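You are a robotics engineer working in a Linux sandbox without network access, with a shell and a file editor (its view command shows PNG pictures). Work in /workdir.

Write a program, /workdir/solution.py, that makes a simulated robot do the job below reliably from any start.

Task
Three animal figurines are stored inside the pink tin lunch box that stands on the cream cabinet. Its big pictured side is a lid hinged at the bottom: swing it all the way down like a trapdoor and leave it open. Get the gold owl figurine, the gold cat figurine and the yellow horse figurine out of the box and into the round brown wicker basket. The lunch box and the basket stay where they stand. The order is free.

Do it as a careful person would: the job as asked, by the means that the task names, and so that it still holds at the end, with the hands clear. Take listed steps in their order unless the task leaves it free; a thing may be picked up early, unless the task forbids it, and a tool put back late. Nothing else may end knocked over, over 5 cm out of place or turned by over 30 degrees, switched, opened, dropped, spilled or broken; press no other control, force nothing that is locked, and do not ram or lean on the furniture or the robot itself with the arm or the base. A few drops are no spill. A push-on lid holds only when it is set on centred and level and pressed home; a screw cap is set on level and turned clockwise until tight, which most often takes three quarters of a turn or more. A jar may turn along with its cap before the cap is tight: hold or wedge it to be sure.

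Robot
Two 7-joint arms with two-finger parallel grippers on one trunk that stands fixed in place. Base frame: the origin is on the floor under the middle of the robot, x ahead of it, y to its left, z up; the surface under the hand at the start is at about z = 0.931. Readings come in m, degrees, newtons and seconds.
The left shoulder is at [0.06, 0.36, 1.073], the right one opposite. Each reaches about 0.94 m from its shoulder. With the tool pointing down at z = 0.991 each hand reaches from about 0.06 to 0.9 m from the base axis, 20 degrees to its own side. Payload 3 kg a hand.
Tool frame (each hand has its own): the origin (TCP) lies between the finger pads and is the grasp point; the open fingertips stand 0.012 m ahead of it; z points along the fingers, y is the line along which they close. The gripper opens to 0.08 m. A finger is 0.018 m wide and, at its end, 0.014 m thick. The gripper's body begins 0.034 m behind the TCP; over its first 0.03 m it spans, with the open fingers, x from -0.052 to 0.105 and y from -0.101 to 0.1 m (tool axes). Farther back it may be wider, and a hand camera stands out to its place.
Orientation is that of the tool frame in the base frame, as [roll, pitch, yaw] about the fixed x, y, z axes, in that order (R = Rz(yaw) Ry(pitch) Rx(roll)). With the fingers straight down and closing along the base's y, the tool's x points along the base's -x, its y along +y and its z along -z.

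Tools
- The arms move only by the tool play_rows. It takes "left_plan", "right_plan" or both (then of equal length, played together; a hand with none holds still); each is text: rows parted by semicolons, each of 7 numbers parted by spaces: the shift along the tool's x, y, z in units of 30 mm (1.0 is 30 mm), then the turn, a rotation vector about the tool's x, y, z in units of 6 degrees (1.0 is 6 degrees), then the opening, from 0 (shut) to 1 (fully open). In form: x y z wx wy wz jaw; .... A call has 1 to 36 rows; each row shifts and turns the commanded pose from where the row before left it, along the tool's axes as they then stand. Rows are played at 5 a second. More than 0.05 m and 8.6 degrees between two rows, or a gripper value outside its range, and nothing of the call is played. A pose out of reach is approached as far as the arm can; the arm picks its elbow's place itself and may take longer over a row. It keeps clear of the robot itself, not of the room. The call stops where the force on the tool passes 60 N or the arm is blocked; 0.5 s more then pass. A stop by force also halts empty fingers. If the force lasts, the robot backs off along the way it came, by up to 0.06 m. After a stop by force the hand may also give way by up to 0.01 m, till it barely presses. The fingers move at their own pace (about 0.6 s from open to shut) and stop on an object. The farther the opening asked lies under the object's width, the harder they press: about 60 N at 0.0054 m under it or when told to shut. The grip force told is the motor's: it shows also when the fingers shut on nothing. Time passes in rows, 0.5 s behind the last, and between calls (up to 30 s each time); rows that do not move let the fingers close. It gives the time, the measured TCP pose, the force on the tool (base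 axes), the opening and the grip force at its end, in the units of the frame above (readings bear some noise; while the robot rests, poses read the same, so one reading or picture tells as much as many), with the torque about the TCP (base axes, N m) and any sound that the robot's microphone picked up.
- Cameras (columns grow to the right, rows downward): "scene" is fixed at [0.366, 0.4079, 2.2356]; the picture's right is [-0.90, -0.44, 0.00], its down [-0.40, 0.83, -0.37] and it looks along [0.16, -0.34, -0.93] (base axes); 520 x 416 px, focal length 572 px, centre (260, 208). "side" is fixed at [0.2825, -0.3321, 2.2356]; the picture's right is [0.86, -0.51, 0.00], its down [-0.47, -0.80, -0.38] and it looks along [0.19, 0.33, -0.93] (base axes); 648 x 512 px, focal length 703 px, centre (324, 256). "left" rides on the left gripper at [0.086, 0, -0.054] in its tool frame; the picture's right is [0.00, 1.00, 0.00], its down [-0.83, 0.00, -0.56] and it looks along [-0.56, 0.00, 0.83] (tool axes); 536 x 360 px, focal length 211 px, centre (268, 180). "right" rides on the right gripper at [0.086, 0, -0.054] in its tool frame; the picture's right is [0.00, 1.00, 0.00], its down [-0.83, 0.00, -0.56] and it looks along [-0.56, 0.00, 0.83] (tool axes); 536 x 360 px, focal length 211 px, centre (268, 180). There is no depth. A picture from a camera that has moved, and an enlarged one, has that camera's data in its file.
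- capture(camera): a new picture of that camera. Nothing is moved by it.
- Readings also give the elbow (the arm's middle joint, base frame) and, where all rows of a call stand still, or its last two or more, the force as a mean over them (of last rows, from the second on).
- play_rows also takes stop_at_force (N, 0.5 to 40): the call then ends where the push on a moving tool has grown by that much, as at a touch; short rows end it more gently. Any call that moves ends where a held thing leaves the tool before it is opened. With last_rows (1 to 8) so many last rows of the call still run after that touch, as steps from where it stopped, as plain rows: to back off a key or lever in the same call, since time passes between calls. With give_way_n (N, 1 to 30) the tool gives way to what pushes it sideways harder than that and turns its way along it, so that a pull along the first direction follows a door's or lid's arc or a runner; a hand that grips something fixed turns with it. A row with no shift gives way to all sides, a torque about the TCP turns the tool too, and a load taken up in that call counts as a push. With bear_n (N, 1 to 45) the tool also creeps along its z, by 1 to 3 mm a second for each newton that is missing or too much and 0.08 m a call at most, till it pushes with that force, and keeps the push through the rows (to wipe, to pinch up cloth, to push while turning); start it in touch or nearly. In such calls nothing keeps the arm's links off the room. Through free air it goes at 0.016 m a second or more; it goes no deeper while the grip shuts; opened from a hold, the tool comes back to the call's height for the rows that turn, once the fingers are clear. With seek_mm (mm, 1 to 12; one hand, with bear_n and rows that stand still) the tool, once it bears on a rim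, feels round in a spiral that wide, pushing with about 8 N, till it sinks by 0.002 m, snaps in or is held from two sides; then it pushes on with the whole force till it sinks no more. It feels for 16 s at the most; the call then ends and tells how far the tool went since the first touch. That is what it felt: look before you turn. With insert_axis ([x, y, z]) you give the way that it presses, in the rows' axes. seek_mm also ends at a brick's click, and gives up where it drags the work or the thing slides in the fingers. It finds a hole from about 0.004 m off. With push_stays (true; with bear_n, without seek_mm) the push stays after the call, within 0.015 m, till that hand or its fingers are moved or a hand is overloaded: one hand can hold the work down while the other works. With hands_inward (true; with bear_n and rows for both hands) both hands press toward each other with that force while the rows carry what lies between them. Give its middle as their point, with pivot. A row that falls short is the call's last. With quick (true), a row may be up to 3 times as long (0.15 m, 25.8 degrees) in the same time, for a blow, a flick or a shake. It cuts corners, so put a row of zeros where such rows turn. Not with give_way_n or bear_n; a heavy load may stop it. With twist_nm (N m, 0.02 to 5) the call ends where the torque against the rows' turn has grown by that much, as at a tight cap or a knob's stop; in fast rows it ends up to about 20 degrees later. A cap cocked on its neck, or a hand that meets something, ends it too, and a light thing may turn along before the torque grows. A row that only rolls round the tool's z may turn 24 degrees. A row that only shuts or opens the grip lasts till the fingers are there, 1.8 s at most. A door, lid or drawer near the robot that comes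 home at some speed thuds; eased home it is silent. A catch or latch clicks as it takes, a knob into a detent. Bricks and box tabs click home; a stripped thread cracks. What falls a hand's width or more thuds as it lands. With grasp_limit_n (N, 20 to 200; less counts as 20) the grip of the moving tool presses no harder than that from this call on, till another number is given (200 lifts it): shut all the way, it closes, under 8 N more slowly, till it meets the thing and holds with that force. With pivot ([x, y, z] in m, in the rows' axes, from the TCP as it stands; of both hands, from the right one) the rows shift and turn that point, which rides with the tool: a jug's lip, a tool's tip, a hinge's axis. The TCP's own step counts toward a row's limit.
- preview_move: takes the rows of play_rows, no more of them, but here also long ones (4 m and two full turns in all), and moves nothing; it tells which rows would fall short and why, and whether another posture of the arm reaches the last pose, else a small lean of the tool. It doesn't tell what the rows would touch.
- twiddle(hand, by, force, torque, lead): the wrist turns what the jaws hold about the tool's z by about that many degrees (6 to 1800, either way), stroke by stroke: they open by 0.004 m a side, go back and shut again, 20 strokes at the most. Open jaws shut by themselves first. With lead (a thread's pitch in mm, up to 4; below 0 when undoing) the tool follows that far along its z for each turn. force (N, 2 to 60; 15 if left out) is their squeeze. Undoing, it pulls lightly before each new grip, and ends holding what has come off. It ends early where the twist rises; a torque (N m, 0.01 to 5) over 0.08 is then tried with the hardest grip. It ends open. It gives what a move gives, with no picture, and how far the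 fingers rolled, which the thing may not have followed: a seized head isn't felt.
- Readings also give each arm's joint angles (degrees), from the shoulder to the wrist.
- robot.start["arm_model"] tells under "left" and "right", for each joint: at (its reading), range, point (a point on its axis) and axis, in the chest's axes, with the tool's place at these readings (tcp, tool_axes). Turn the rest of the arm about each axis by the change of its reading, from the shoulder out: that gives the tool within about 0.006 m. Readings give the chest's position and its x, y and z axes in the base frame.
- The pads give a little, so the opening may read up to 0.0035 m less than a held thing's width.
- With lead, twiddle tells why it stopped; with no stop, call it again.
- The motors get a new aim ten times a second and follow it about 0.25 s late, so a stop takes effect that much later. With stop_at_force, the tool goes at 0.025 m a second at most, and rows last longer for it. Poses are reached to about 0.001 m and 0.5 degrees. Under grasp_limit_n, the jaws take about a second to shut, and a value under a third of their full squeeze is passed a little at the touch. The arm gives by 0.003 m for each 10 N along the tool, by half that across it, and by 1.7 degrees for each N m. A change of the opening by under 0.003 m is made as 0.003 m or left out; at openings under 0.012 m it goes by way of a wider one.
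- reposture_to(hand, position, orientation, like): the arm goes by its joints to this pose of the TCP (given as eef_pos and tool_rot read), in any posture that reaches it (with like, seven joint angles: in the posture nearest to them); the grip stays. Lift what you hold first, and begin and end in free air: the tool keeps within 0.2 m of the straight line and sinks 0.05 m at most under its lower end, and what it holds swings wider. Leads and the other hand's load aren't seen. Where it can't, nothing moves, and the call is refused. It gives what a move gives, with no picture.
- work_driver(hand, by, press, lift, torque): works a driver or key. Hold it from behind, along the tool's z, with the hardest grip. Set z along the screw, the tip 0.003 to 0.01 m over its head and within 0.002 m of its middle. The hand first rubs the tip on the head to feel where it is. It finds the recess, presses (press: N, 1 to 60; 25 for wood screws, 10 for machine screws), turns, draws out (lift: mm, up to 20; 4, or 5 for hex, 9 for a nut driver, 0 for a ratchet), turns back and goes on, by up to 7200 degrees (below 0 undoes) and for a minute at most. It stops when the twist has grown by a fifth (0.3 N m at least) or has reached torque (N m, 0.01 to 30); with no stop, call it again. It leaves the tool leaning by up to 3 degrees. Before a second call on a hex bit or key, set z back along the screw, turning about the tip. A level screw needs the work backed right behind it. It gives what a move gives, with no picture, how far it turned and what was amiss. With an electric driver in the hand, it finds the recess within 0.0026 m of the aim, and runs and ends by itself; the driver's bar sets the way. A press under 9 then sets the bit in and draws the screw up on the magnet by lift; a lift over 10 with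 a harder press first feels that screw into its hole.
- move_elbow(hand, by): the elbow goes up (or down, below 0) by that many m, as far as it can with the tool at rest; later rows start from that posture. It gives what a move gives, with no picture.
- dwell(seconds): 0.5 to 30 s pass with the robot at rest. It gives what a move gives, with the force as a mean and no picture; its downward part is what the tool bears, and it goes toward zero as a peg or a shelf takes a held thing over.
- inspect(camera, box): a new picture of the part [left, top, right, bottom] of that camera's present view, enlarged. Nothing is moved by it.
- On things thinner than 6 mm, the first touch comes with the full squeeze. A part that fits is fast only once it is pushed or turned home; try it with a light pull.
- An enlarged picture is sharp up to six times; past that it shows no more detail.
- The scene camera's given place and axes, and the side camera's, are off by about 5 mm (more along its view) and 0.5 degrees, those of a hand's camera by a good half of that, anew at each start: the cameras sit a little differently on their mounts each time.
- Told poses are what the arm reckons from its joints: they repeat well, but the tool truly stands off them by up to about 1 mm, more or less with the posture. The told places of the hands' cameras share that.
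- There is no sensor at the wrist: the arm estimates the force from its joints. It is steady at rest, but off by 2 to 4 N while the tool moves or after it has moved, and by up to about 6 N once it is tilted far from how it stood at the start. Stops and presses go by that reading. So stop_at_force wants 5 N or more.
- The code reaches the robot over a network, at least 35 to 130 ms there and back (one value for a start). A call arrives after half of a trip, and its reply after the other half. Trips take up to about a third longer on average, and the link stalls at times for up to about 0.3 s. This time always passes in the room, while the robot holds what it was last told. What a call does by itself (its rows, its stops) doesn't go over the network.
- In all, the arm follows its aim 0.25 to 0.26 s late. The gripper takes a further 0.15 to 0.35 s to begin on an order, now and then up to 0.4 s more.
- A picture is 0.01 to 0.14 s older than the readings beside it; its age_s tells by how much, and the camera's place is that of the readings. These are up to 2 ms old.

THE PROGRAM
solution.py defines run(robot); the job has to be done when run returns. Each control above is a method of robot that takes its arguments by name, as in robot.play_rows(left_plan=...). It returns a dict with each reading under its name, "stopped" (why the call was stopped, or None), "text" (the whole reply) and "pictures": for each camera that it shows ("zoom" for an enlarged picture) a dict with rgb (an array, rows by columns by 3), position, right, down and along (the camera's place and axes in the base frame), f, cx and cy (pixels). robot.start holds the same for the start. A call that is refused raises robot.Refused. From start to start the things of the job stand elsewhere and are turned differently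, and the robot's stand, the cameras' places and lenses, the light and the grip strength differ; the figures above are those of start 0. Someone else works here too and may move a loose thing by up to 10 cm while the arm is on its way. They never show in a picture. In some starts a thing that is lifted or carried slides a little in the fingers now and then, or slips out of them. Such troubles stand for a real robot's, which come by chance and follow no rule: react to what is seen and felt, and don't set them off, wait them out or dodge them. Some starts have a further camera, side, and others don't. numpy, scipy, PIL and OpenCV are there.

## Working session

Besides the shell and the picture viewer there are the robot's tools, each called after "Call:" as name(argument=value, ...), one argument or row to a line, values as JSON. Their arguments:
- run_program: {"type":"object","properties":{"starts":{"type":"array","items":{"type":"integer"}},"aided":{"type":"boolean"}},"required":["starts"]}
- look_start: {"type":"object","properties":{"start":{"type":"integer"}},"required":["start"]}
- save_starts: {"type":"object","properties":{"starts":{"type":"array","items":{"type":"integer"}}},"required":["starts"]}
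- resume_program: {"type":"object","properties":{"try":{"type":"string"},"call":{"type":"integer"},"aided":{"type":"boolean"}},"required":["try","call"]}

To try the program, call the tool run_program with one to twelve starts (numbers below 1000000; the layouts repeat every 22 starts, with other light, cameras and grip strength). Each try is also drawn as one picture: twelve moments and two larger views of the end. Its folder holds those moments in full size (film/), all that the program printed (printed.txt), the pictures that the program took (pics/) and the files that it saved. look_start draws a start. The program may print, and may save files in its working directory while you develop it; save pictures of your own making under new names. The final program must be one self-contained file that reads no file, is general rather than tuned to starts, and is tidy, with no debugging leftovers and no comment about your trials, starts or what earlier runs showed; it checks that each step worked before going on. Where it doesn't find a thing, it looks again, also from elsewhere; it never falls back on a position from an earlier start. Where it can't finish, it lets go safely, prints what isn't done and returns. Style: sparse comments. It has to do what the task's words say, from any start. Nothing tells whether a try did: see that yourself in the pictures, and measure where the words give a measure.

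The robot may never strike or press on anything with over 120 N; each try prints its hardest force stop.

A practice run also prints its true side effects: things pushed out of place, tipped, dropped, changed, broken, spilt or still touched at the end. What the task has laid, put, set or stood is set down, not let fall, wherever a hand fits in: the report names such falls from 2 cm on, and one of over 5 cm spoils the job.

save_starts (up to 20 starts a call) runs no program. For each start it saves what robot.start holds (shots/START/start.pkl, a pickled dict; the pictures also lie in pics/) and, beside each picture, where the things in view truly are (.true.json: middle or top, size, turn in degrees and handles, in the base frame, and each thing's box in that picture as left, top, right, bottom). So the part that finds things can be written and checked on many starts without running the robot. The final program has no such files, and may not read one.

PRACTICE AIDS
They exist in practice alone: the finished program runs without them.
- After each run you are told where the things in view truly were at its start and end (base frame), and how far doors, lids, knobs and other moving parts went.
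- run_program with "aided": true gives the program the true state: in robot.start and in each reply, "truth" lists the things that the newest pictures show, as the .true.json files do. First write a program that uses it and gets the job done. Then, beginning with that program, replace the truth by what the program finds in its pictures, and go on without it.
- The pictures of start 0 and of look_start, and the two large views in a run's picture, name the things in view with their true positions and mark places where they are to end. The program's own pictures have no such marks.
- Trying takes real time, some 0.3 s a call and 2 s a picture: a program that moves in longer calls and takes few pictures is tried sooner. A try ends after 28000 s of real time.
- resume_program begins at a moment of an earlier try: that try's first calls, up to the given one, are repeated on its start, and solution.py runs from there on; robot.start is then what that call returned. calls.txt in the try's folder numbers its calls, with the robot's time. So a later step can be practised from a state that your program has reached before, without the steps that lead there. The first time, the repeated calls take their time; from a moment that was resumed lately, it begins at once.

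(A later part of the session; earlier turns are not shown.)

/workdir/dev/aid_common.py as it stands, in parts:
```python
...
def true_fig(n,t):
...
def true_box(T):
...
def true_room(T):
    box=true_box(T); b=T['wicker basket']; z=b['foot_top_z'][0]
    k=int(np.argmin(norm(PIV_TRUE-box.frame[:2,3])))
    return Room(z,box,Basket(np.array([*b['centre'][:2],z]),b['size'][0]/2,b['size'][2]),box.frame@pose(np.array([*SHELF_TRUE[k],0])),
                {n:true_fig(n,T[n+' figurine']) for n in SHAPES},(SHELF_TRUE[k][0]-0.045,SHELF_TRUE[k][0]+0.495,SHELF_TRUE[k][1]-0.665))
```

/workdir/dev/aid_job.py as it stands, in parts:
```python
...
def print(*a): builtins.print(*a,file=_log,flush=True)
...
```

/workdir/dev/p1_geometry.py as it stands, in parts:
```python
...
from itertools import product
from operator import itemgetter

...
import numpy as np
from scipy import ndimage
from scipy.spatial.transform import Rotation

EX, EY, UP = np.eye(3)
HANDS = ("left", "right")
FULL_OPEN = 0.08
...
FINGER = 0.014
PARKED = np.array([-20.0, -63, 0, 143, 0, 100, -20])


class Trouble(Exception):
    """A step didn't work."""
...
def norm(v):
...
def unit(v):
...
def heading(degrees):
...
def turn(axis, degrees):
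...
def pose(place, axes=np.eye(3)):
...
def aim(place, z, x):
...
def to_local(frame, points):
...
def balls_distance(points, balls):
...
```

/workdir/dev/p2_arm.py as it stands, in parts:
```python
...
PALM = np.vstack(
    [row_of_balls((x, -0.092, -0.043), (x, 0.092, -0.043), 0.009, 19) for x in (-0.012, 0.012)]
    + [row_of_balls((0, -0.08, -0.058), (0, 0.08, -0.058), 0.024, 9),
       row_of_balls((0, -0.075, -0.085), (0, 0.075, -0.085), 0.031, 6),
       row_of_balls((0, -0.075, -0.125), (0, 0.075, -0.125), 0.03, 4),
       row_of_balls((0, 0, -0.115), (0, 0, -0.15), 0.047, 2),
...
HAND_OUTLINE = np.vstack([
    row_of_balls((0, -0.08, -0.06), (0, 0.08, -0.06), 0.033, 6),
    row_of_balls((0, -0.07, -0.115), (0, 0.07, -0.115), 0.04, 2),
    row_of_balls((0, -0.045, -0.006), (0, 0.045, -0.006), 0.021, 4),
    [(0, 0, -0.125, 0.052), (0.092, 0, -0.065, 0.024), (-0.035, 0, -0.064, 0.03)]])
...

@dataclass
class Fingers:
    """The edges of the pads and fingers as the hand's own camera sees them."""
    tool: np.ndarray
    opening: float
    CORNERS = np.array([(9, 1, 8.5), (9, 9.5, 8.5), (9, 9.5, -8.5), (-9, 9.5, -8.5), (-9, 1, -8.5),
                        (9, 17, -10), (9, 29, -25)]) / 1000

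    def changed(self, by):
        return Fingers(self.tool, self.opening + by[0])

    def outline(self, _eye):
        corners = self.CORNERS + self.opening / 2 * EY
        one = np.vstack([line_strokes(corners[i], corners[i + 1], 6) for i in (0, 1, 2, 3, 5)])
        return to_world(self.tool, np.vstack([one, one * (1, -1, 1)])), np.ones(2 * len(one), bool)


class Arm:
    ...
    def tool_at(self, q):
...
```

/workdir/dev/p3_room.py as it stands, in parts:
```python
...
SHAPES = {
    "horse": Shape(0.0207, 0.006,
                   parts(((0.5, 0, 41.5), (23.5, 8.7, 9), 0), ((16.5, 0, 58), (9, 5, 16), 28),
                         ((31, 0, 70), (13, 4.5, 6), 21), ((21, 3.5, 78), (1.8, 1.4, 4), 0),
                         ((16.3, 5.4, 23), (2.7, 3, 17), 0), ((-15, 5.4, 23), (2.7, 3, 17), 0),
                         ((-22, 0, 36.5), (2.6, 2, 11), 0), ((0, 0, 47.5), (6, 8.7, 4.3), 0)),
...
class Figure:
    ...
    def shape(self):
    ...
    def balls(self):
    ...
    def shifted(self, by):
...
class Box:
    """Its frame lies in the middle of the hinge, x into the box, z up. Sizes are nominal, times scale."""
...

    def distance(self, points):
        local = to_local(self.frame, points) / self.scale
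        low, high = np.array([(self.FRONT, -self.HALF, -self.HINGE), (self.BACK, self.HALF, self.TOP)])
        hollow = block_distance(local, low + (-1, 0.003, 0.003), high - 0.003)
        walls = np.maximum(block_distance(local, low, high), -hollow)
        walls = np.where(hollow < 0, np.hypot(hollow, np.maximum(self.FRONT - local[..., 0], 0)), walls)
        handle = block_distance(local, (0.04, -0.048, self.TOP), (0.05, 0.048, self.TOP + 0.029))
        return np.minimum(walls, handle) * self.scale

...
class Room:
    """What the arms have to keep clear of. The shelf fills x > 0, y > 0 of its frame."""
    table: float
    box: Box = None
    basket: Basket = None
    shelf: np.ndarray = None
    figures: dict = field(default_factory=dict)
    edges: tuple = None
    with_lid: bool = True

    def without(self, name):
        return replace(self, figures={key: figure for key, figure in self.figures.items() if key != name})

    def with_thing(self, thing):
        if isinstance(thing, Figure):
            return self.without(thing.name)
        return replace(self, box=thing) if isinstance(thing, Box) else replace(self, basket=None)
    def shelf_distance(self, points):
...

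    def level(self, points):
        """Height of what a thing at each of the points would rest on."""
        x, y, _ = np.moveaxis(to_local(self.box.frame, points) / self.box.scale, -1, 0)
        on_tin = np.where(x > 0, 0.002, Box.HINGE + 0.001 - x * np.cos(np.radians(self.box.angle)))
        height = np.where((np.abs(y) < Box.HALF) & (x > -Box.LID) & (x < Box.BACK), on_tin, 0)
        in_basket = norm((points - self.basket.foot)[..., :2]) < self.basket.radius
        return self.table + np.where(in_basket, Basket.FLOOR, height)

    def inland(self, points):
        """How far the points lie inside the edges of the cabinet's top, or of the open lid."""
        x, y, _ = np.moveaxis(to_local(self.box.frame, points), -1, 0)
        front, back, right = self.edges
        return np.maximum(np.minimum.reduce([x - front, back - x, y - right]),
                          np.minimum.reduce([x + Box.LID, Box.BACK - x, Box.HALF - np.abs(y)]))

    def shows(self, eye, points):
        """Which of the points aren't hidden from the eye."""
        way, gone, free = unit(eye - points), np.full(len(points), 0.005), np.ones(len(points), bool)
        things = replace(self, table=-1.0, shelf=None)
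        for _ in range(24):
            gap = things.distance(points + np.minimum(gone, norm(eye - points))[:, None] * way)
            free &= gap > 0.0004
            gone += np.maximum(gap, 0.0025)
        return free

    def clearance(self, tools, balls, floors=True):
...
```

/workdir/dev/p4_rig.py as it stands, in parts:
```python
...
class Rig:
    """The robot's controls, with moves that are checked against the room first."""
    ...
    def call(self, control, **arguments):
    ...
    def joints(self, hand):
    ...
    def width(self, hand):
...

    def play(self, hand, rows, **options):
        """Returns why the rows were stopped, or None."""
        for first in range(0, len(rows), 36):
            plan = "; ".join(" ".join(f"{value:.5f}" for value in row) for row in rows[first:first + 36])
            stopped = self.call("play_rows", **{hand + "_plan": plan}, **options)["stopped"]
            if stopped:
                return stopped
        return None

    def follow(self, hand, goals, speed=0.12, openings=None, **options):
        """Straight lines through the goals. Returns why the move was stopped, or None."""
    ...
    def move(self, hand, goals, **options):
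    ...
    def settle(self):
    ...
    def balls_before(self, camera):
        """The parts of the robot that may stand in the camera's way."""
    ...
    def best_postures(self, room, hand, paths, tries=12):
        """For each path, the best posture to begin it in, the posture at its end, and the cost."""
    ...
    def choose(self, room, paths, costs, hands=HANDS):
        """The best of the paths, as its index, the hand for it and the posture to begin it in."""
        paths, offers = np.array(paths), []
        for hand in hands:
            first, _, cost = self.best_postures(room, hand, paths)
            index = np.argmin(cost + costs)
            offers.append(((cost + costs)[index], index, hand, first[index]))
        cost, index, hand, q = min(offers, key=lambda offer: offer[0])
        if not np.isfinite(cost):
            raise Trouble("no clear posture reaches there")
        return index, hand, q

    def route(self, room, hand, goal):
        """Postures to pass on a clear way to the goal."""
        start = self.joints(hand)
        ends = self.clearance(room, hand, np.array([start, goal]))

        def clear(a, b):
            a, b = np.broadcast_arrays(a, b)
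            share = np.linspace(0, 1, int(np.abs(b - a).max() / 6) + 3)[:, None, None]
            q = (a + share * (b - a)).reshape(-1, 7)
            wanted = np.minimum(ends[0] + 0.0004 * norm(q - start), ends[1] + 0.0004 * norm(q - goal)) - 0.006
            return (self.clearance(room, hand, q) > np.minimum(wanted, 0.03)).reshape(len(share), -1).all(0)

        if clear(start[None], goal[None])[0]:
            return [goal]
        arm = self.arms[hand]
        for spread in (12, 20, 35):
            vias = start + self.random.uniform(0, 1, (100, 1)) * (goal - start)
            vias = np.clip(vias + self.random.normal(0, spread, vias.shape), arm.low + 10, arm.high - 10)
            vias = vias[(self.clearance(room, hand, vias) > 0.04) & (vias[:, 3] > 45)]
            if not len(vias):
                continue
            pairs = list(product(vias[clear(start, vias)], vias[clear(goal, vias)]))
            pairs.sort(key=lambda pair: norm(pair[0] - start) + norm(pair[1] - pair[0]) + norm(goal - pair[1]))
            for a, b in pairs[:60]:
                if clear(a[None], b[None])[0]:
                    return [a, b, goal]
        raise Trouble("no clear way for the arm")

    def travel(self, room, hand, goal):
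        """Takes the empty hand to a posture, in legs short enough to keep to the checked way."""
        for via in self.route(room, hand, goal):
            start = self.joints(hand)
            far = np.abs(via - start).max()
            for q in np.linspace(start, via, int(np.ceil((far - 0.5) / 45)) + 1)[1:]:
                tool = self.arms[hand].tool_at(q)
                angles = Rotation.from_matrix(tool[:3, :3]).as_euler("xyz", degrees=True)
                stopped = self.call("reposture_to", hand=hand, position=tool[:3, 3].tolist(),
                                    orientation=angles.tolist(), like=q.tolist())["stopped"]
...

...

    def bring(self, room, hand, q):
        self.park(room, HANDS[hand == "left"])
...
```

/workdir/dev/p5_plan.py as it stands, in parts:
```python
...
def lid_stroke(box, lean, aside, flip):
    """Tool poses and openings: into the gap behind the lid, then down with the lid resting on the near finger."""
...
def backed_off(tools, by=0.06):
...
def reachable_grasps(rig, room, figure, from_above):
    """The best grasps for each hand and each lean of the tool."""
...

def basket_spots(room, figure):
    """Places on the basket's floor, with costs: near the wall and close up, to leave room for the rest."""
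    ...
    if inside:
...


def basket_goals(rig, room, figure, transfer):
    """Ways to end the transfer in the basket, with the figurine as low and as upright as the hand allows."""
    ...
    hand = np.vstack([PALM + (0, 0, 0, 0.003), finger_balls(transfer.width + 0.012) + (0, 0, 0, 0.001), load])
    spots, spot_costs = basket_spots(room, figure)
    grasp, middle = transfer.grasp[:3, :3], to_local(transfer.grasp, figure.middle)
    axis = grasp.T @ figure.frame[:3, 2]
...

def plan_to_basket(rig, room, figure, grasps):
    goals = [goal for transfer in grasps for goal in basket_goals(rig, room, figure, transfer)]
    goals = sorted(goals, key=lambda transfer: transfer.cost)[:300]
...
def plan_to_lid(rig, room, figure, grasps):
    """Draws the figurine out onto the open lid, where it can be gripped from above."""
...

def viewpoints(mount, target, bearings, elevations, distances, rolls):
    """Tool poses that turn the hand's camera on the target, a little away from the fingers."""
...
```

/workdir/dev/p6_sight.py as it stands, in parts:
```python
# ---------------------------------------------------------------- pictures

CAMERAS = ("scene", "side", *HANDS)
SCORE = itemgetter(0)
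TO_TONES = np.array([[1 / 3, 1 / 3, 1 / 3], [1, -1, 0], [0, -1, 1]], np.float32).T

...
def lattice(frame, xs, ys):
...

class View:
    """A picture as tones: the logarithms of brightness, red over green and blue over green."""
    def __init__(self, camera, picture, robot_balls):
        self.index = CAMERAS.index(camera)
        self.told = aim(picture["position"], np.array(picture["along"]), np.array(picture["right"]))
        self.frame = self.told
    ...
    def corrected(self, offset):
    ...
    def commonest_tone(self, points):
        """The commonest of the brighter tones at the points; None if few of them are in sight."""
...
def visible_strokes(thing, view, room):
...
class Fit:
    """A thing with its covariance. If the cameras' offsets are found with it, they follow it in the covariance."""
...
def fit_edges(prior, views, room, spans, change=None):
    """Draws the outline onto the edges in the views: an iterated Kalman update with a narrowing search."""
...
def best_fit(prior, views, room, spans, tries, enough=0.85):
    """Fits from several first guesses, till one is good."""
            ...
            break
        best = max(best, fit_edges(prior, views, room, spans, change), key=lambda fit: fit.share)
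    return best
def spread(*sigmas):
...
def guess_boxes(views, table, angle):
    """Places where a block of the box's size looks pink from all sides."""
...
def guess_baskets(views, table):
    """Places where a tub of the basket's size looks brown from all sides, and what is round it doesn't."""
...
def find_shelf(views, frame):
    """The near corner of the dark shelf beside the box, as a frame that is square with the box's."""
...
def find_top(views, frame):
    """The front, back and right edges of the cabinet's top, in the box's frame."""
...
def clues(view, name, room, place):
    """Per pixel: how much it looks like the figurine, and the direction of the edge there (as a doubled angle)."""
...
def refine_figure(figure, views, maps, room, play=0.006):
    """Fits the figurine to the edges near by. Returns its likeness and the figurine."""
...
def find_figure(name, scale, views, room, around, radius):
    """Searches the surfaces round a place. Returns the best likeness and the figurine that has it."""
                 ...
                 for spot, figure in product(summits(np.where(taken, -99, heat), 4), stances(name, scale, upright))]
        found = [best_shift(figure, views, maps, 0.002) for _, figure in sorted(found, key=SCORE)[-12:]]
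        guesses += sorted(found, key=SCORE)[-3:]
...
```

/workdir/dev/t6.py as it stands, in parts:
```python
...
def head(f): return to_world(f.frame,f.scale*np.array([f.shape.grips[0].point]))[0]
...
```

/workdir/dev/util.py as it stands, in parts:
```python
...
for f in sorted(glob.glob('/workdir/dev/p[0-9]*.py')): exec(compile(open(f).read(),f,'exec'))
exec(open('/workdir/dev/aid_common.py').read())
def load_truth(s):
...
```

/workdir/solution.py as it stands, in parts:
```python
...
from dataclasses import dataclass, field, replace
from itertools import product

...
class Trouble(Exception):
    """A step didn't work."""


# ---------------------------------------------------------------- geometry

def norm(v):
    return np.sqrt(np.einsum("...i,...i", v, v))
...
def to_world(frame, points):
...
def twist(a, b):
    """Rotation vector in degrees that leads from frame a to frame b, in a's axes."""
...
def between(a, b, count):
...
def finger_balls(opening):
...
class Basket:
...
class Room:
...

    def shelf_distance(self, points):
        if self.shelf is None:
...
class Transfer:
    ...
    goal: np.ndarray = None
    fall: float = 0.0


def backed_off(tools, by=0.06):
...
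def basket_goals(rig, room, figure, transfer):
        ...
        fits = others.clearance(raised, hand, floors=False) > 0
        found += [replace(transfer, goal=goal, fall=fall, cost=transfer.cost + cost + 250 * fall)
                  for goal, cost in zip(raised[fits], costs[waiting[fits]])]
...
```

```bash
cd /workdir && python - <<'E'
import re
def sub(f,a,b,n=1):
    s=open(f).read(); assert s.count(a)>=1,(f,a); open(f,'w').write(s.replace(a,b) if n==0 else s.replace(a,b,n))
sub('dev/p2_arm.py','''[(9, 1, 8.5), (9, 9.5, 8.5), (9, 9.5, -8.5), (-9, 9.5, -8.5), (-9, 1, -8.5),
                        (9, 17, -10), (9, 29, -25)]''','''[(9, 1, 7.9), (9, 9.4, 8), (9, 8.9, -6.6), (-9, 8.6, -6.8), (-9, 1, -6.7),
                        (9, 17.3, -9.8), (9, 28.3, -25.5)]''')
sub('dev/p1_geometry.py','from operator import itemgetter','from operator import attrgetter, itemgetter')
sub('dev/p1_geometry.py','from scipy import ndimage\n','from scipy import ndimage\nfrom scipy.linalg import block_diag\n')
sub('dev/p1_geometry.py','PARKED = np.array([-20.0, -63, 0, 143, 0, 100, -20])\n','PARKED = np.array([-20.0, -63, 0, 143, 0, 100, -20])\nROUGH_TOP = 0.93\nSCORE = itemgetter(0)\n')
sub('dev/p6_sight.py','SCORE = itemgetter(0)\n','SHARE = attrgetter("share")\n')
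sub('dev/p6_sight.py','key=lambda fit: fit.share','key=SHARE')
sub('dev/p4_rig.py','key=lambda offer: offer[0]','key=SCORE')
sub('dev/p6_sight.py','''aim(picture["position"], np.array(picture["along"]), np.array(picture["right"]))''','camera_frame(picture)')
sub('dev/p6_sight.py','''class View:''','''def camera_frame(picture):
    return aim(picture["position"], np.array(picture["along"]), np.array(picture["right"]))


class View:''')
s=open('dev/p4_rig.py').read()
a=s.index('    def travel(self'); b=s.index('    def bring(self')
s=s[:a]+'''    def pass_through(self, hand, via):
        """Goes to a posture, in legs short enough to keep to the checked way. Tells whether it got there."""
        arm, start = self.arms[hand], self.joints(hand)
        for q in np.linspace(start, via, int(np.ceil((np.abs(via - start).max() - 1) / 45)) + 1)[1:]:
            tool = arm.tool_at(q)
            angles = Rotation.from_matrix(tool[:3, :3]).as_euler("xyz", degrees=True)
            try:
                stopped = self.call("reposture_to", hand=hand, position=tool[:3, 3].tolist(),
                                    orientation=angles.tolist(), like=q.tolist())["stopped"]
            except Trouble:
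                self.move(hand, arm.tool_at(np.linspace(self.joints(hand), q, 9)[1:6]))
                return False
            if stopped:
                raise Trouble(stopped)
            if np.abs(self.joints(hand) - q).max() > 20:
                return False
        return True

    def travel(self, room, hand, goal):
        for _ in range(5):
            if all(self.pass_through(hand, via) for via in self.route(room, hand, goal)):
                return
        raise Trouble("the arm didn't take up its posture")

    def parked(self, hand):
        return np.abs(self.joints(hand) - PARKED).max() < 10

    def park(self, room, hand):
        if not self.parked(hand):
            self.travel(room, hand, PARKED)

'''+s[b:]
s=s.replace('''        if stopped:
            raise Trouble(stopped)

    def set_opening''','''        if stopped or self.short_of(hand, goals[-1]) > 0.008:
            raise Trouble(stopped or "the hand didn't get where it should")

    def set_opening''')
s=s.replace('''    def play(self''','''    def short_of(self, hand, goal):
        return norm(goal[:3, 3] - self.tool(hand)[:3, 3])

    def play(self''')
s=s.replace("return [a, b, goal]","return [a, goal] if (a == b).all() else [a, b, goal]")
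open('dev/p4_rig.py','w').write(s)

s=open('dev/p5_plan.py').read()
a=s.index('def viewpoints(')
s=s[:a]+'''def plan_transfer(rig, room, figure):
    """Into the basket if the hand can get low enough there with it, else to a better place on the lid."""
    direct = None
    if not room.box.holds(figure):
        grasps = reachable_grasps(rig, room, figure, True)
        for anywhere in (False, True):
            direct = plan_to_basket(rig, room, figure, grasps, anywhere) or direct
            if direct and direct.fall < 0.01:
                return direct
    transfer = direct or plan_to_lid(rig, room, figure, reachable_grasps(rig, room, figure, False))
    if not transfer:
        raise Trouble(f"no way found to take the {figure.name}")
    return transfer


def plan_views(rig, room, mount, target, radius, elevation):
    """A hand and two postures in which its camera sees the surroundings of the target from different sides."""
    cameras, costs = [], []
    bearings = np.arange(90, 270, 15) + rig.random.uniform(0, 15)
    distance = np.clip(2.3 * radius, 0.23, 0.34)
    for bearing, height, farther, roll in product(bearings, (25, 38, 52, 68), (0, 0.04), (0, 180)):
        away = room.box.frame[:3, :3] @ turn(UP, bearing) @ turn(EY, -height)
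        camera = aim(target + (distance + farther) * away[:, 0], -away[:, 0], turn(away[:, 0], roll) @ -away[:, 1])
        cameras.append(camera @ pose(np.zeros(3), turn(EX, -8)))
        costs.append(0.02 * abs(height - elevation) + 0.005 * abs(bearing - 180) + 5 * farther)
    tools = np.array(cameras) @ np.linalg.inv(mount)
    eyes = np.array(cameras)[:, :3, 3]
    keep = ((room.clearance(tools, HAND_OUTLINE) > 0.035)
            & (room.shelf_distance(np.linspace(eyes, target, 8)[:-1]).min(0) > 0.02))
    tools, eyes, costs = tools[keep], eyes[keep], np.array(costs)[keep]
    marks = np.vstack([target, target + 0.6 * radius * heading(np.arange(0, 360, 45.0))])
    shown = replace(room, figures={}).shows(np.repeat(eyes, len(marks), 0), np.tile(marks, (len(eyes), 1)))
    costs -= 4 * shown.reshape(len(eyes), -1).mean(1)
    apart = np.degrees(norm(unit(eyes - target)[:, None] - unit(eyes - target)))
    offers = [(np.inf, None, None)]
    for hand in HANDS if len(tools) else ():
        q, _, cost = rig.best_postures(room, hand, tools[:, None], 6)
        cost += costs + 0.5 * rig.parked(hand)
        pairs = cost[:, None] + cost + 0.15 * np.maximum(42 - apart, 0) + 0.004 * norm(q[:, None] - q)
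        pair = q[list(np.unravel_index(pairs.argmin(), pairs.shape))]
        offers.append((pairs.min(), hand, pair[np.argsort(norm(pair - rig.joints(hand)))]))
    cost, hand, postures = min(offers, key=SCORE)
    if not np.isfinite(cost):
        raise Trouble("no clear place to look from")
    return hand, postures


'''
s=s.replace('''def plan_to_basket(rig, room, figure, grasps):
    goals = [goal for transfer in grasps for goal in basket_goals(rig, room, figure, transfer)]''','''def plan_to_basket(rig, room, figure, grasps, anywhere):
    spots = basket_spots(room, figure, anywhere)
    goals = [goal for transfer in grasps for goal in basket_goals(rig, room, figure, transfer, *spots)]''')
s=s.replace('def basket_goals(rig, room, figure, transfer):','def basket_goals(rig, room, figure, transfer, spots, spot_costs):')
s=s.replace('    spots, spot_costs = basket_spots(room, figure)\n','')
a=s.index('def basket_spots('); b=s.index('def basket_goals(')
s=s[:a]+'''def basket_spots(room, figure, anywhere):
    """Places on the basket's floor, with costs: near the wall and close up, to leave room for the rest."""
    basket = room.basket
    ring = (basket.TAPER * basket.radius - basket.WALL - 0.03) * heading(np.arange(0, 360, 20.0))
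    spots = basket.foot + np.vstack([ring, 1.17 * ring, 0.5 * ring[::2], np.zeros(3)])
    costs = np.repeat((0, 0.5, 1.5, 2), (18, 18, 9, 1))
    inside = [other.balls() for other in room.without(figure.name).figures.values() if basket.holds(other)]
    if inside:
        gap = balls_distance(spots * (1, 1, 0), np.vstack(inside) * (1, 1, 0, 1)) - figure.shape.foot_radius
        costs += 150 * np.maximum(0.008 - gap, 0) + 100 * np.maximum(gap - 0.01, 0) * (len(inside) == 1)
    keep = np.flatnonzero(costs < costs.min() + (3 if anywhere else 0.45))
    keep = keep[::1 + len(keep) // (20 if anywhere else 8)]
    return spots[keep], costs[keep]


'''+s[b:]
s=s.replace('''@dataclass
class Transfer''','''def plan_lid(rig, room):
    """The lean, place and flip for the lid's stroke, the hand for it and the posture to begin in."""
    options = list(product((10, 18, 25), (0.04, -0.04, 0.075, -0.075), (1, -1)))
    paths = np.array([lid_stroke(room.box, *option)[0] for option in options])[:, [0, 2, 5, 9, 13, 17, 21, 25, 28]]
    bare = replace(room, with_lid=False)
    gaps = bare.clearance(paths[:, :-2], PALM).min(1)
    costs = 0.04 * np.array(options)[:, 0] + 5 * np.maximum(1 - gaps / 0.015, 0) ** 2
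    index, hand, posture = rig.choose(bare, paths, costs)
    return options[index], hand, posture


@dataclass
class Transfer''')
open('dev/p5_plan.py','w').write(s)
sub('dev/p3_room.py','''    def distance(self, points):
        local = to_local(self.frame, points) / self.scale
        low, high = np.array([(self.FRONT''','''    def point(self, *local):
        return self.frame[:3, 3] + self.frame[:3, :3] @ local

    def holds(self, figure):
        x, y, _ = to_local(self.frame, figure.middle)
        return -0.025 < x < self.BACK and abs(y) < self.HALF

    def distance(self, points):
        local = to_local(self.frame, points) / self.scale
        low, high = np.array([(self.FRONT''')
E
cat > dev/p7_watch.py <<'E'
# ---------------------------------------------------------------- keeping track of the room

LID_ANGLES = (5, 8, 12, 16, 20, 88)
WIDE, NARROW = (0.025, 0.018, 0.012, 0.008), (0.008, 0.005, 0.003, 0.002)
SURE, LIKELY = 0.45, 0.3


class Watch:
    """Finds the things of the job and keeps the room up to date."""

    def __init__(self, rig):
        self.rig = rig
        self.room = Room(ROUGH_TOP)
        self.lenses = rig.robot.start["pictures"]
        self.mount = np.linalg.inv(rig.tool("left")) @ camera_frame(self.lenses["left"])
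        self.offsets = np.zeros((len(CAMERAS), 6))
        self.doubt = spread([0.004, 0.004, 0.008, 0.35, 0.35, 0.35] * 2, [0.002, 0.002, 0.004, 0.2, 0.2, 0.2] * 2)
        self.whites = {}
        self.missing = {}

    def look(self, camera, target=None, radius=None):
        """A new view; with a target, a hand camera's view of it, enlarged."""
        lens = self.lenses[camera]
        low, high = np.zeros(2), np.array(lens["rgb"].shape[1::-1])
        if target is not None:
            local = to_local(self.rig.tool(camera) @ self.mount, target)
            scale = lens["f"] / max(local[2], 0.02)
            middle = (lens["cx"], lens["cy"]) + scale * local[:2]
            low, high = np.clip(middle - scale * radius, 0, high - 60), np.clip(middle + scale * radius, 60, high)
        picture = self.rig.call("inspect", camera=camera, box=[int(side) for side in (*low, *high)])["pictures"]["zoom"]
        view = View(camera, picture, self.rig.balls_before(camera))
        view.frame = view.corrected(self.offsets[view.index])
        if self.whites.get(view.index) is None:
            top = lattice(pose(ROUGH_TOP * UP), np.arange(0.4, 0.85, 0.015), np.arange(-0.4, 0.3, 0.015))
            self.whites[view.index] = view.commonest_tone(top)
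        if self.whites[view.index] is None:
            view.free[:] = 0
        else:
            view.tones -= self.whites[view.index]
        return view

    def with_cameras(self, thing, *sigmas):
        return Fit(thing, block_diag(spread(*sigmas), self.doubt), self.offsets)

    def calibrate(self, hand):
        """Finds how the hand's camera sits on its mount, from where it sees the fingers."""
        view = self.look(hand)
        view.free[:] = 1
        fingers = self.with_cameras(Fingers(self.rig.tool(hand), self.rig.width(hand)), 0.0002)
        fit = best_fit(fingers, [view], Room(0), (0.005, 0.003, 0.002, 0.0015), 12, 0.95)
        if fit.share > 0.85:
            self.offsets, self.doubt = fit.offsets, fit.covariance[1:, 1:]

    def take_box(self, fits, views):
        fit = max((fit for fit in fits if fit.thing.angle > 2.5), key=SHARE, default=None)
        if not fit or fit.share < 0.5:
            raise Trouble("the lunch box wasn't found")
        for view in views:
            view.frame = view.corrected(fit.offsets[view.index])
        self.room.box, self.room.table = fit.thing, fit.thing.frame[2, 3] - Box.HINGE
        return fit

    def find_box(self, views):
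        bare = Room(self.room.table)
        guesses = [guess.changed(np.array([0, 0, 0, yaw, 0, 0])) for yaw in (0, -7, 7)
                   for guess in guess_boxes(views, bare.table, self.room.box.angle if self.room.box else 8)]
        rough = max((fit_edges(Fit(guess, spread(0.03, 0.03, 0.01, 8, 0.01, 0.01)), views, bare, WIDE)
                     for guess in guesses), key=SHARE).thing
        self.take_box([fit_edges(self.with_cameras(replace(rough, angle=angle), 0.03, 0.03, 0.01, 8, 0.03, 2),
                                 views, bare, NARROW) for angle in LID_ANGLES], views)

    def find_basket(self, views):
        fit = max((fit_edges(Fit(guess, spread(0.03, 0.03, 0.005, 0.006)), views, self.room, (0.02, 0.012, 0.006, 0.004))
                   for guess in guess_baskets(views, self.room.table)), key=SHARE)
        if fit.share < 0.4:
            raise Trouble("the basket wasn't found")
        self.room.move_basket(fit.thing)

    def find_furniture(self, views):
        steep = [view for view in views if CAMERAS[view.index] in HANDS or view.frame[2, 2] < -0.75]
        frame = shifted(self.room.box.frame, -Box.HINGE * UP)
        self.room.shelf, self.room.top, self.room.edges = find_shelf(steep, frame), frame, find_top(steep, frame)

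    def survey(self):
        """Finds box, basket and furniture from afar, then measures the box from close by."""
        room, first_time = self.room, self.room.top is None
        self.rig.settle()
        far = [self.look(camera) for camera in self.lenses]
        self.find_box(far)
        self.find_basket(far)
        if first_time:
            self.find_furniture(far)
        wide, close = self.two_views(room.box.point(-0.03, 0, 0.1), 0.17, 50)
        views = far + close
        fits = []
        for angle in sorted(LID_ANGLES, key=lambda angle: abs(angle - room.box.angle)):
            prior = self.with_cameras(replace(room.box, angle=angle), 0.008, 0.008, 0.006, 3, 0.02, 2)
            fits.append(best_fit(prior, views, room, (0.012, *NARROW), 4, 0.8))
            if fits[-1].share > 0.8 and fits[-1].thing.angle > 2.5:
                break
        self.offsets = self.take_box(fits, views + wide).offsets
        self.find_basket(far + wide)
        if first_time:
            self.find_furniture(far)

    def two_views(self, target, radius, elevation):
        """Wide and enlarged views of the target from two sides."""
        hand, postures = plan_views(self.rig, self.room, self.mount, target, radius, elevation)
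        wide, close = [], []
        for posture in postures:
            self.rig.bring(self.room, hand, posture)
            self.rig.settle()
            wide.append(self.look(hand))
            close.append(self.look(hand, target, radius))
        return wide, close

    def check(self, views):
        """Follows shifts of the box and the basket."""
        room = self.room

        def near(place):
            return min(norm(view.eye - place) for view in views) < 0.36

        box = best_fit(Fit(room.box, spread(0.003, 0.003, 0.0003, 1, 0.001, 1)), views, room, NARROW, 4, 0.6)
        if box.count > 40 and near(room.box.point(0, 0, 0.08)):
            if box.share < 0.4:
                raise Astray("the lunch box isn't as expected")
            room.move_box(box.thing)
        basket = best_fit(Fit(room.basket, spread(0.006, 0.006, 0.0005, 0.0005)), views, room, (0.012, *NARROW), 4, 0.5)
        if basket.count > 30 and near(room.basket.foot + room.basket.height * UP):
            if basket.share < 0.35:
                self.find_basket(views + [self.look(camera) for camera in self.lenses if camera not in HANDS])
            else:
                room.move_basket(basket.thing)

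    def glance(self, hand):
        self.rig.settle()
        self.check([self.look(hand)])

    def lose(self, name):
        self.missing[name] = self.room.figures.pop(name)

    def compare(self, figure, views, play):
        maps = [clues(view, figure.name, self.room, figure.middle) for view in views]
        return refine_figure(figure, views, maps, self.room, play)

    def examine(self, place, radius):
        """Looks at a place: checks the figurines known there and tries to find the missing ones."""
        room, hints = self.room, []
        target = np.append(place[:2], room.table + 0.045)
        wide, close = self.two_views(target, radius, 25 if radius < 0.12 else 50)
        self.check(wide)
        for name, figure in list(room.figures.items()):
            if norm(figure.middle - target) < radius and in_sight(figure, close, room):
                score, room.figures[name] = self.compare(figure, close, 0.004)
                if score < LIKELY:
                    self.lose(name)
        for name in sorted(self.missing):
            score, figure = find_figure(name, self.missing[name].scale, close, room, target, radius)
            if score > SURE and radius < 0.12:
                room.figures[name] = figure
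                del self.missing[name]
            elif score > LIKELY:
                hints.append(figure.middle)
        return hints

    def search(self, name):
        """Looks for a missing figurine where it was last, then in the basket, in the box and all over the top."""
        room, last = self.room, self.missing[name]
        front, back, right = room.edges
        inside = room.box.point(0.02, 0, 0)
        zones = lattice(room.top, np.linspace(front, back, 5)[1::2], np.linspace(right, 0.2, 5)[1::2]).reshape(-1, 3)
        places = [(inside, 0.11), (room.basket.foot, 0.09)]
        places.sort(key=lambda place: norm(place[0] - last.middle))
        places.insert(int(room.box.holds(last) or room.basket.holds(last)), (last.middle, 0.19))
        places += [(zone, 0.22) for zone in zones[np.argsort(norm(zones - last.middle))]]
        for place, radius in places:
            for hint in self.examine(place, radius):
                self.examine(hint, 0.08)
            if name in room.figures:
                return
        raise Trouble(f"the {name} wasn't found")


E
cat > dev/p8_job.py <<'E'
# ---------------------------------------------------------------- the job

class Job:
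    def __init__(self, robot):
        self.rig = Rig(robot)
        self.watch = Watch(self.rig)
        self.room = self.watch.room
        self.lookouts = {hand: self.rig.joints(hand) for hand in HANDS}
        self.surveyed = False

    def persist(self, step, done, tries):
        """Repeats a step till it is done. Returns the last trouble if it isn't."""
        trouble = "it didn't work"
        for _ in range(tries):
            try:
                if not self.surveyed:
                    self.survey()
                if not done():
                    step()
                if done():
                    return None
            except Trouble as why:
                trouble = why
                self.surveyed &= not isinstance(why, Astray)
        return trouble

    def survey(self):
        for hand, posture in self.lookouts.items():
            self.rig.travel(self.room, hand, posture)
        try:
            self.watch.survey()
        except Trouble:
            for hand in HANDS:
                self.lookouts[hand] = 0.7 * self.lookouts[hand] + 0.3 * PARKED
            raise
        self.surveyed = True

    def lid_is_open(self):
        return self.room.box.angle > 84

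    def open_lid(self):
        rig, room = self.rig, self.room
        option, hand, posture = plan_lid(rig, room)
        rig.bring(room, hand, posture)
        self.watch.glance(hand)
        (above, near, inside, *arc), openings = lid_stroke(room.box, *option)
        rig.set_opening(hand, openings[0])
        for aside in (0, 0.002, -0.002, 0.004):
            shift = aside * room.box.frame[:3, 0]
            rig.move(hand, [shifted(near, shift)], speed=0.06)
            rig.follow(hand, [shifted(inside, shift)], speed=0.015, stop_at_force=6)
            if rig.short_of(hand, shifted(inside, shift)) < 0.005:
                break
        else:
            rig.move(hand, [above], openings=[FULL_OPEN])
            raise Astray("the finger didn't get behind the lid")
        rig.follow(hand, arc, speed=0.05, openings=openings[3:])
        out = shifted(rig.tool(hand), -0.02 * room.box.frame[:3, 0])
        rig.follow(hand, [out], speed=0.012)
        rig.follow(hand, [shifted(out, 0.12 * UP)])
        self.watch.check_lid()

    def in_basket(self, name):
        return name in self.room.figures and self.room.basket.holds(self.room.figures[name])

    def advance(self, name):
        """Takes a figurine one stage on: out onto the lid, or into the basket."""
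        if name in self.watch.missing:
            self.watch.search(name)
            return
        transfer = plan_transfer(self.rig, self.room, self.room.figures[name])
        self.rig.bring(self.room, transfer.hand, transfer.posture)
        transfer = self.line_up(name, transfer)
        try:
            self.grip(name, transfer)
            self.carry(name, transfer)
        finally:
            self.let_go(name, transfer.hand)
        self.confirm(name, transfer.hand)

    def line_up(self, name, transfer):
        """Looks at the figurine once more and centres the fingers on it."""
        rig, watch, hand, planned = self.rig, self.watch, transfer.hand, self.room.figures[name]
        rig.move(hand, [transfer.ready])
        watch.glance(hand)
        score, seen = watch.compare(planned, [watch.look(hand, planned.middle, 0.07)], 0.003)
        grasp = seen.frame @ np.linalg.inv(planned.frame) @ transfer.grasp
        off = to_local(transfer.grasp, grasp[:3, 3])
        if score < LIKELY or abs(off[1]) > 0.004 or norm(off) > 0.008:
            watch.lose(name)
            raise Trouble(f"the {name} isn't where it was")
        shift = off[1] * transfer.grasp[:3, 1]
        self.room.figures[name] = planned.shifted(shift)
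        return replace(transfer, grasp=shifted(transfer.grasp, shift),
                       way=[shifted(transfer.way[0], shift), *transfer.way[1:]])

    def grip(self, name, transfer):
        rig, hand = self.rig, transfer.hand
        rig.set_opening(hand, transfer.opening)
        rig.move(hand, [backed_off(transfer.grasp, 0.04)], speed=0.06)
        rig.follow(hand, [transfer.grasp], speed=0.025, stop_at_force=7)
        arrived = rig.short_of(hand, transfer.grasp) < 0.005
        if arrived:
            rig.set_opening(hand, 0, grasp_limit_n=40)
        if not arrived or abs(rig.width(hand) - transfer.width) > 0.006:
            self.watch.lose(name)
            raise Trouble(f"the {name} wasn't gripped")

    def carry(self, name, transfer):
        rig, room, hand, figure = self.rig, self.room, transfer.hand, self.room.figures[name]
        hold = np.linalg.inv(rig.tool(hand)) @ figure.frame
        trail = [rig.tool(hand)]

        def go(way):
            for corner in way:
                rig.move(hand, [corner], speed=0.06 if rig.short_of(hand, corner) < 0.1 else 0.12)
                trail.append(corner)

        def held():
            return replace(figure, frame=rig.tool(hand) @ hold)

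        try:
            go(transfer.way)
            if transfer.basket:
                room.figures[name] = held()
                self.watch.glance(hand)
                if norm(room.basket.foot - transfer.basket.foot) > 0.01:
                    transfer = plan_onward(rig, room, held(), transfer)
                    go(transfer.way)
                    room.figures[name] = held()
                    self.watch.glance(hand)
                shift = room.basket.foot - transfer.basket.foot
                go([shifted(transfer.way[-1], shift)])
                transfer = replace(transfer, goal=shifted(transfer.goal, shift))
            self.set_down(hand, transfer.goal, 0.001 if transfer.fall else 0.004)
            room.figures[name] = held()
        except Trouble:
            rig.settle()
            if rig.width(hand) > 0.003:
                rig.follow(hand, trail[:0:-1], speed=0.08)
                rig.follow(hand, trail[:1], stop_at_force=8)
            room.figures[name] = held()
            self.watch.lose(name)
            raise

    def set_down(self, hand, goal, beyond):
        rig = self.rig
        for _ in range(3):
            before = rig.short_of(hand, goal)
            if before > 0.02:
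                rig.follow(hand, [shifted(goal, 0.012 * UP)], speed=0.025, stop_at_force=7)
            if rig.width(hand) < 0.003:
                raise Trouble("the figurine slipped from the fingers")
            if rig.short_of(hand, goal) < 0.02:
                rig.follow(hand, [shifted(goal, -beyond * UP)], speed=0.012, stop_at_force=6)
                return
            if before - rig.short_of(hand, goal) < 0.006:
                break
        raise Trouble("something is in the way where the figurine should stand")

    def let_go(self, name, hand):
        rig = self.rig
        rig.set_opening(hand, rig.width(hand) + 0.012 if rig.opening[hand] == 0 else rig.opening[hand])
        rig.follow(hand, plan_retreat(self.room.without(name), rig.tool(hand), rig.opening[hand]), speed=0.08)
        rig.set_opening(hand, FULL_OPEN)

    def confirm(self, name, hand):
        figure = self.room.figures[name]
        view = self.watch.look(hand, figure.middle, 0.08)
        score, _ = self.watch.compare(figure, [view], 0.003)
        if score < LIKELY:
            self.watch.lose(name)

    def work(self):
        """Returns what isn't done, with the reasons."""
        for hand in HANDS:
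            self.watch.calibrate(hand)
        trouble = self.persist(self.open_lid, self.lid_is_open, 5)
        if trouble:
            return [f"the lid isn't open and no figurine is in the basket ({trouble})"]
        for name in SHAPES:
            self.watch.missing[name] = Figure(name, pose(self.room.box.point(0.03, 0, 0)))
        troubles = {}
        for name in 2 * list(SHAPES):
            troubles[name] = self.persist(partial(self.advance, name), partial(self.in_basket, name), 8)
        return [f"the {name} isn't in the basket ({trouble})" for name, trouble in troubles.items() if trouble]

    def finish(self):
        for hand in HANDS:
            try:
                self.rig.park(self.room, hand)
            except Trouble as why:
                print(f"The {hand} arm isn't drawn back: {why}")


def run(robot):
    job = Job(robot)
    undone = job.work()
    job.finish()
    print("Not done: " + "; ".join(undone) if undone else "The lid is open and the three figurines are in the basket.")
E
```

```text
(no output)
```

```bash
cd /workdir && cat > dev/ed.py <<'E'
def sub(f,a,b):
    import glob
    f=glob.glob(f'/workdir/dev/{f}*.py')[0]
    s=open(f).read(); assert s.count(a)==1,(f,s.count(a),a); open(f,'w').write(s.replace(a,b))
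def block(f,a,b,new):
    import glob
    f=glob.glob(f'/workdir/dev/{f}*.py')[0]
    s=open(f).read(); i=s.index(a); j=s.index(b,i+1) if b else len(s); open(f,'w').write(s[:i]+new+s[j:])
E
python - <<'E'
import sys; sys.path.insert(0,'dev')
from ed import *
sub('p1','from itertools','from functools import partial\nfrom itertools')
sub('p1','''    """A step didn't work."""
''','''    """A step didn't work."""


class Astray(Trouble):
    """The box or the basket has to be found anew."""
''')
sub('p3','''    edges: tuple = None
''','''    top: np.ndarray = None  # a frame on the cabinet's top
    edges: tuple = None  # its front, back and right edge in that frame
''')
sub('p3','''    def shelf_distance(self''','''    def move_box(self, box):
        for name, figure in self.figures.items():
            if self.box.under(figure.middle):
                self.figures[name] = replace(figure, frame=box.frame @ np.linalg.inv(self.box.frame) @ figure.frame)
        self.box, self.table = box, box.frame[2, 3] - Box.HINGE

    def move_basket(self, basket):
        for name, figure in self.figures.items():
            if self.basket.holds(figure):
                self.figures[name] = figure.shifted(basket.foot - self.basket.foot)
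        self.basket = basket

    def shelf_distance(self''')
sub('p3','''    def holds(self, figure):
        x, y, _ = to_local(self.frame, figure.middle)
        return -0.025 < x < self.BACK and abs(y) < self.HALF
''','''    def inland(self, points):
        """How far the points lie inside the ground plan of the box and its open lid."""
        x, y, _ = np.moveaxis(to_local(self.frame, points) / self.scale, -1, 0)
        return np.minimum.reduce([x + self.LID, self.BACK - x, self.HALF - np.abs(y)])

    def holds(self, figure):
        return self.inland(figure.middle) > 0 and to_local(self.frame, figure.middle)[0] > -0.025
''')
sub('p3','self.box.under(figure.middle)','self.box.inland(figure.middle) > 0')
block('p3','    def level(self','    def shows(self','''    def level(self, points):
        """Height of what a thing at each of the points would rest on."""
        x = to_local(self.box.frame, points)[..., 0]
        on_tin = np.where(x > 0, 0.002, Box.HINGE + 0.001 - x * np.cos(np.radians(self.box.angle)))
        in_basket = norm((points - self.basket.foot)[..., :2]) < self.basket.radius
        return self.table + np.where(in_basket, Basket.FLOOR, on_tin * (self.box.inland(points) > 0))

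    def inland(self, points):
        """How far the points lie inside the edges of the cabinet's top, or of the open lid."""
        x, y, _ = np.moveaxis(to_local(self.top, points), -1, 0)
        front, back, right = self.edges
        return np.maximum(np.minimum.reduce([x - front, back - x, y - right]), self.box.inland(points))

''')
sub('p5','''    fall: float = 0.0
''','''    fall: float = 0.0
    basket: Basket = None  # where the basket stood when a goal in it was chosen
''')
sub('p5','replace(transfer, goal=goal, fall=fall, cost','replace(transfer, goal=goal, fall=fall, basket=basket, cost')
sub('p5','''def plan_views(''','''def plan_onward(rig, room, figure, transfer):
    """A new way into the basket for a figurine that is already held."""
    held = replace(transfer, grasp=rig.tool(transfer.hand), lifted_posture=rig.joints(transfer.hand))
    onward = plan_to_basket(rig, room, figure, [held], True)
    if not onward:
        raise Trouble("the basket can't be reached with this grip")
    return onward


def plan_retreat(room, tool, opening):
    """Two steps up or back, whichever leaves the hand more room."""
    balls, ways = np.vstack([PALM, finger_balls(opening)]), []
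    for first in (shifted(tool, 0.055 * UP), backed_off(tool, 0.055)):
        for second in (shifted(first, 0.04 * UP), backed_off(first, 0.04)):
            gaps = room.clearance(np.array(between(tool, first, 6) + between(first, second, 3)), balls)
            ways.append((np.minimum(gaps, 0.01).sum(), [first, second]))
    return max(ways, key=SCORE)[1]


def plan_views(''')
sub('p6','''@dataclass
class Fit''','''def in_sight(figure, views, room):
    others = room.without(figure.name)
    return all(len(visible_strokes(figure, view, others)) > 0.4 * figure.outline(view.eye)[1].sum() for view in views)


@dataclass
class Fit''')
sub('p7','''        self.room.box, self.room.table = fit.thing, fit.thing.frame[2, 3] - Box.HINGE
''','''        self.room.move_box(fit.thing)
''')
sub('p7','''raise Trouble("the lunch box wasn't found")''','''raise Astray("the lunch box wasn't found")''')
sub('p7','''raise Trouble("the basket wasn't found")''','''raise Astray("the basket wasn't found")''')
block('p7','''        box = best_fit(Fit(room.box''','''        basket = best_fit(''','''        play = spread(0.003, 0.003, 0.0003, 1, 0.001, 1)
        box = best_fit(Fit(room.box, play), views, room, NARROW, 4, 0.7)
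        if box.count > 40 and near(room.box.point(0, 0, 0.08)):
            if box.share < 0.7:
                swung = max((fit_edges(Fit(replace(room.box, angle=angle), play), views, room, NARROW)
                             for angle in range(8, 89, 8)), key=SHARE)
                box = swung if swung.share > box.share + 0.15 else box
            if box.share < 0.4:
                raise Astray("the lunch box isn't as expected")
            room.move_box(box.thing)
''')
sub('p8','''        self.watch.check_lid()
''','''        room.box = replace(room.box, angle=88)
        self.watch.examine(room.box.point(0.02, 0, 0), 0.11)
''')
sub('p8','''        for name in SHAPES:
            self.watch.missing[name] = Figure(name, pose(self.room.box.point(0.03, 0, 0)))
''','')
sub('p7','''        self.find_basket(far + wide)
        if first_time:
            self.find_furniture(far)
''','''        self.find_basket(far + wide)
        if first_time:
            self.find_furniture(far)
            self.missing = {name: Figure(name, pose(room.box.point(0.03, 0, 0))) for name in SHAPES}
''')
sub('p7','self.room, self.room.top is None','self.room, not (self.missing or self.room.figures)')
sub('aid_common',"for n in SHAPES},(SHELF","for n in SHAPES},shifted(box.frame,-0.005*UP),(SHELF")
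E
cat > dev/harness.py <<'E'

# ======== DEV HARNESS
import pickle,time,builtins,traceback,functools
_log=open("log.txt","w")
def log(*a): builtins.print(*a,file=_log,flush=True)
np.set_printoptions(precision=4, suppress=True, linewidth=200)
T={}; DATA=[]; JOB=[]; LABEL=['']; EVENTS=[]
def absorb(rep):
    for t in rep.get('truth',[]):
        if 'figurine' in t['name'] and t['size'][2]>0.1: continue
        T[t['name']]=t
def _call(s,control,_old=Rig.call,**kw):
    try: rep=_old(s,control,**kw)
    except Trouble as e: log('   !!',e); EVENTS.append('refused'); raise
    absorb(rep); s.ncalls=getattr(s,'ncalls',0)+1
    if control in('play_rows','reposture_to'):
        h=kw.get('hand') or ('left' if 'left_plan' in kw else 'right')
        log('     #%d'%s.ncalls,control[:4],h[0],rep['clock'],rep[h+'_eef_pos'],'F',rep[h+'_ft_force'],'w',rep[h+'_gripper_width'],'q',s.joints(h).round().astype(int),
              'dq %d'%np.abs(s.joints(h)-kw['like']).max() if 'like' in kw else '','gap %.3f'%s.clearance(JOB[0].room,h,s.joints(h)[None],False)[0],(rep['stopped'] or '')[:75])
    return rep
Rig.call=_call
def _look(s,camera,target=None,radius=None,_old=Watch.look):
    v=_old(s,camera,target,radius); rig=s.rig; p=dict(rig.state['pictures']['zoom']); p['rgb']=cv2.imencode('.png',p['rgb'])[1]
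    DATA.append(dict(label=LABEL[-1],cam=camera,pic=p,truth=dict(T),tools={h:rig.tool(h) for h in HANDS},q={h:rig.joints(h) for h in HANDS},w={h:rig.width(h) for h in HANDS},
        offset=s.offsets[v.index].copy(),white=s.whites[v.index],room=dump_room(s.room)))
    log('     pic',len(DATA)-1,camera,'zoom' if radius else ''); return v
Watch.look=_look
def dump_room(r): return dict(table=r.table,box=r.box and (r.box.frame,r.box.scale,r.box.angle),basket=r.basket and (r.basket.foot,r.basket.radius,r.basket.height),shelf=r.shelf,top=r.top,edges=r.edges,figures={n:(f.frame,f.scale) for n,f in r.figures.items()})
def fig_err(f):
    t=T.get(f.name+' figurine')
    if not t: return '%s at %s up %.2f'%(f.name,f.middle.round(3),f.frame[2,2])
    if t['tilt']>10 or not f.upright: return '%s lying? est %s up %.2f true %s tilt %s'%(f.name,f.middle.round(3),f.frame[2,2],t['centre'],t['tilt'])
    g=true_fig(f.name,t); head=lambda f:to_world(f.frame,f.scale*np.array([f.shape.grips[0].point]))[0]
    return '%s err %s %.0fdeg'%(f.name,((head(f)-head(g))*1000).round(1),norm(twist(f.frame,g.frame)))
def errs():
    r=JOB[0].room; out=[]
    if r.box and 'lunch box lid' in T:
        t=true_box(T); b=r.box; out.append('box err %s true %s'%(np.r_[to_local(t.frame,b.frame[:3,3])*1000,twist(t.frame,b.frame)[2],(b.scale-t.scale)*100,b.angle-t.angle].round(1),t.frame[:2,3]))
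    elif r.box: out.append('box %s %.1f'%(r.box.frame[:3,3].round(4),r.box.angle))
    if r.basket and 'wicker basket' in T:
        t=T['wicker basket']; k=r.basket; out.append('basket err %s true %s'%((np.r_[k.foot[:2]-t['centre'][:2],k.foot[2]-t['foot_top_z'][0],k.radius-t['size'][0]/2,k.height-t['size'][2]]*1000).round(1),t['centre'][:2]))
    elif r.basket: out.append('basket %s'%r.basket.foot.round(4))
    return ' '.join(out)
def trace(owner,name,after=None,before=lambda *a:''):
    old=globals()[name] if owner is None else getattr(owner,name)
    def new(*a,**k):
        t0=time.process_time(); LABEL.append(name+' '+str(before(*a)))
        try: r=old(*a,**k)
        except Trouble as e:
            log(LABEL[-1],'TROUBLE',e)
            if not hasattr(e,'seen'): e.seen=1; EVENTS.append(f'#{JOB[0].rig.ncalls} {LABEL[-1]}: {str(e)[:70]}')
            raise
        finally: lab=LABEL.pop()
        log(lab,'%.1fs'%(time.process_time()-t0),after(r,*a) if after else ''); return r
    if owner is None: globals()[name]=new
    else: setattr(owner,name,new)
def tr(t,*a): return t and 'hand %s lean %.0f w %.4f open %.4f fall %.3f cost %.1f %s goal %s'%(t.hand,np.degrees(np.arccos(-t.grasp[2,2])),t.width,t.opening,t.fall,t.cost,'BASKET' if t.basket else 'LID',t.goal[:3,3].round(3))
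trace(None,'best_fit',lambda r,*a:'%s share %.2f n %d'%(type(r.thing).__name__,r.share,r.count))
trace(None,'plan_transfer',tr); trace(None,'plan_onward',tr); trace(None,'plan_lid',lambda r,*a:r[:2]); trace(None,'plan_views',lambda r,*a:r[0])
trace(None,'find_figure',lambda r,*a:'%.2f %s'%(r[0],fig_err(r[1])))
trace(Watch,'compare',lambda r,*a:'%.2f %s | prior %s'%(r[0],fig_err(r[1]),fig_err(a[1])))
trace(Watch,'take_box',lambda r,*a:'%.2f '%r.share+errs())
for n in('find_basket','check','survey'): trace(Watch,n,lambda r,*a:errs())
trace(Watch,'find_furniture',lambda r,s,*a:(s.room.shelf is not None and to_local(s.room.top,s.room.shelf[:3,3]).round(3),np.round(s.room.edges,3)))
trace(Watch,'examine',lambda r,*a:r,lambda s,p,r:(p.round(3),r)); trace(Job,'open_lid')
for n in('line_up','grip','carry','let_go','confirm','advance'): trace(Job,n,None,lambda s,n,*a:n)
def _init(s,robot,_old=Job.__init__): _old(s,robot); JOB.append(s)
Job.__init__=_init
def run(robot,_old=run):
    absorb(robot.start)
    try: _old(robot)
    except BaseException: log(traceback.format_exc()); raise
    finally:
        pickle.dump(DATA,open('data.pkl','wb')); builtins.print('events:',EVENTS,'cpu %.0f'%time.process_time())
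E
cat > build.sh <<'E'
#!/bin/bash
# ./build.sh [dev|<extra dev file>]
cd /workdir; cat dev/p[0-9]*.py > solution.py
if [ -n "$1" ]; then cat dev/aid_common.py dev/harness.py >> solution.py; [ "$1" != dev ] && cat dev/$1.py >> solution.py; fi
python -c "import ast;ast.parse(open('solution.py').read())" && wc -l solution.py
E
chmod +x build.sh; ./build.sh dev
```

```text
1879 solution.py
```

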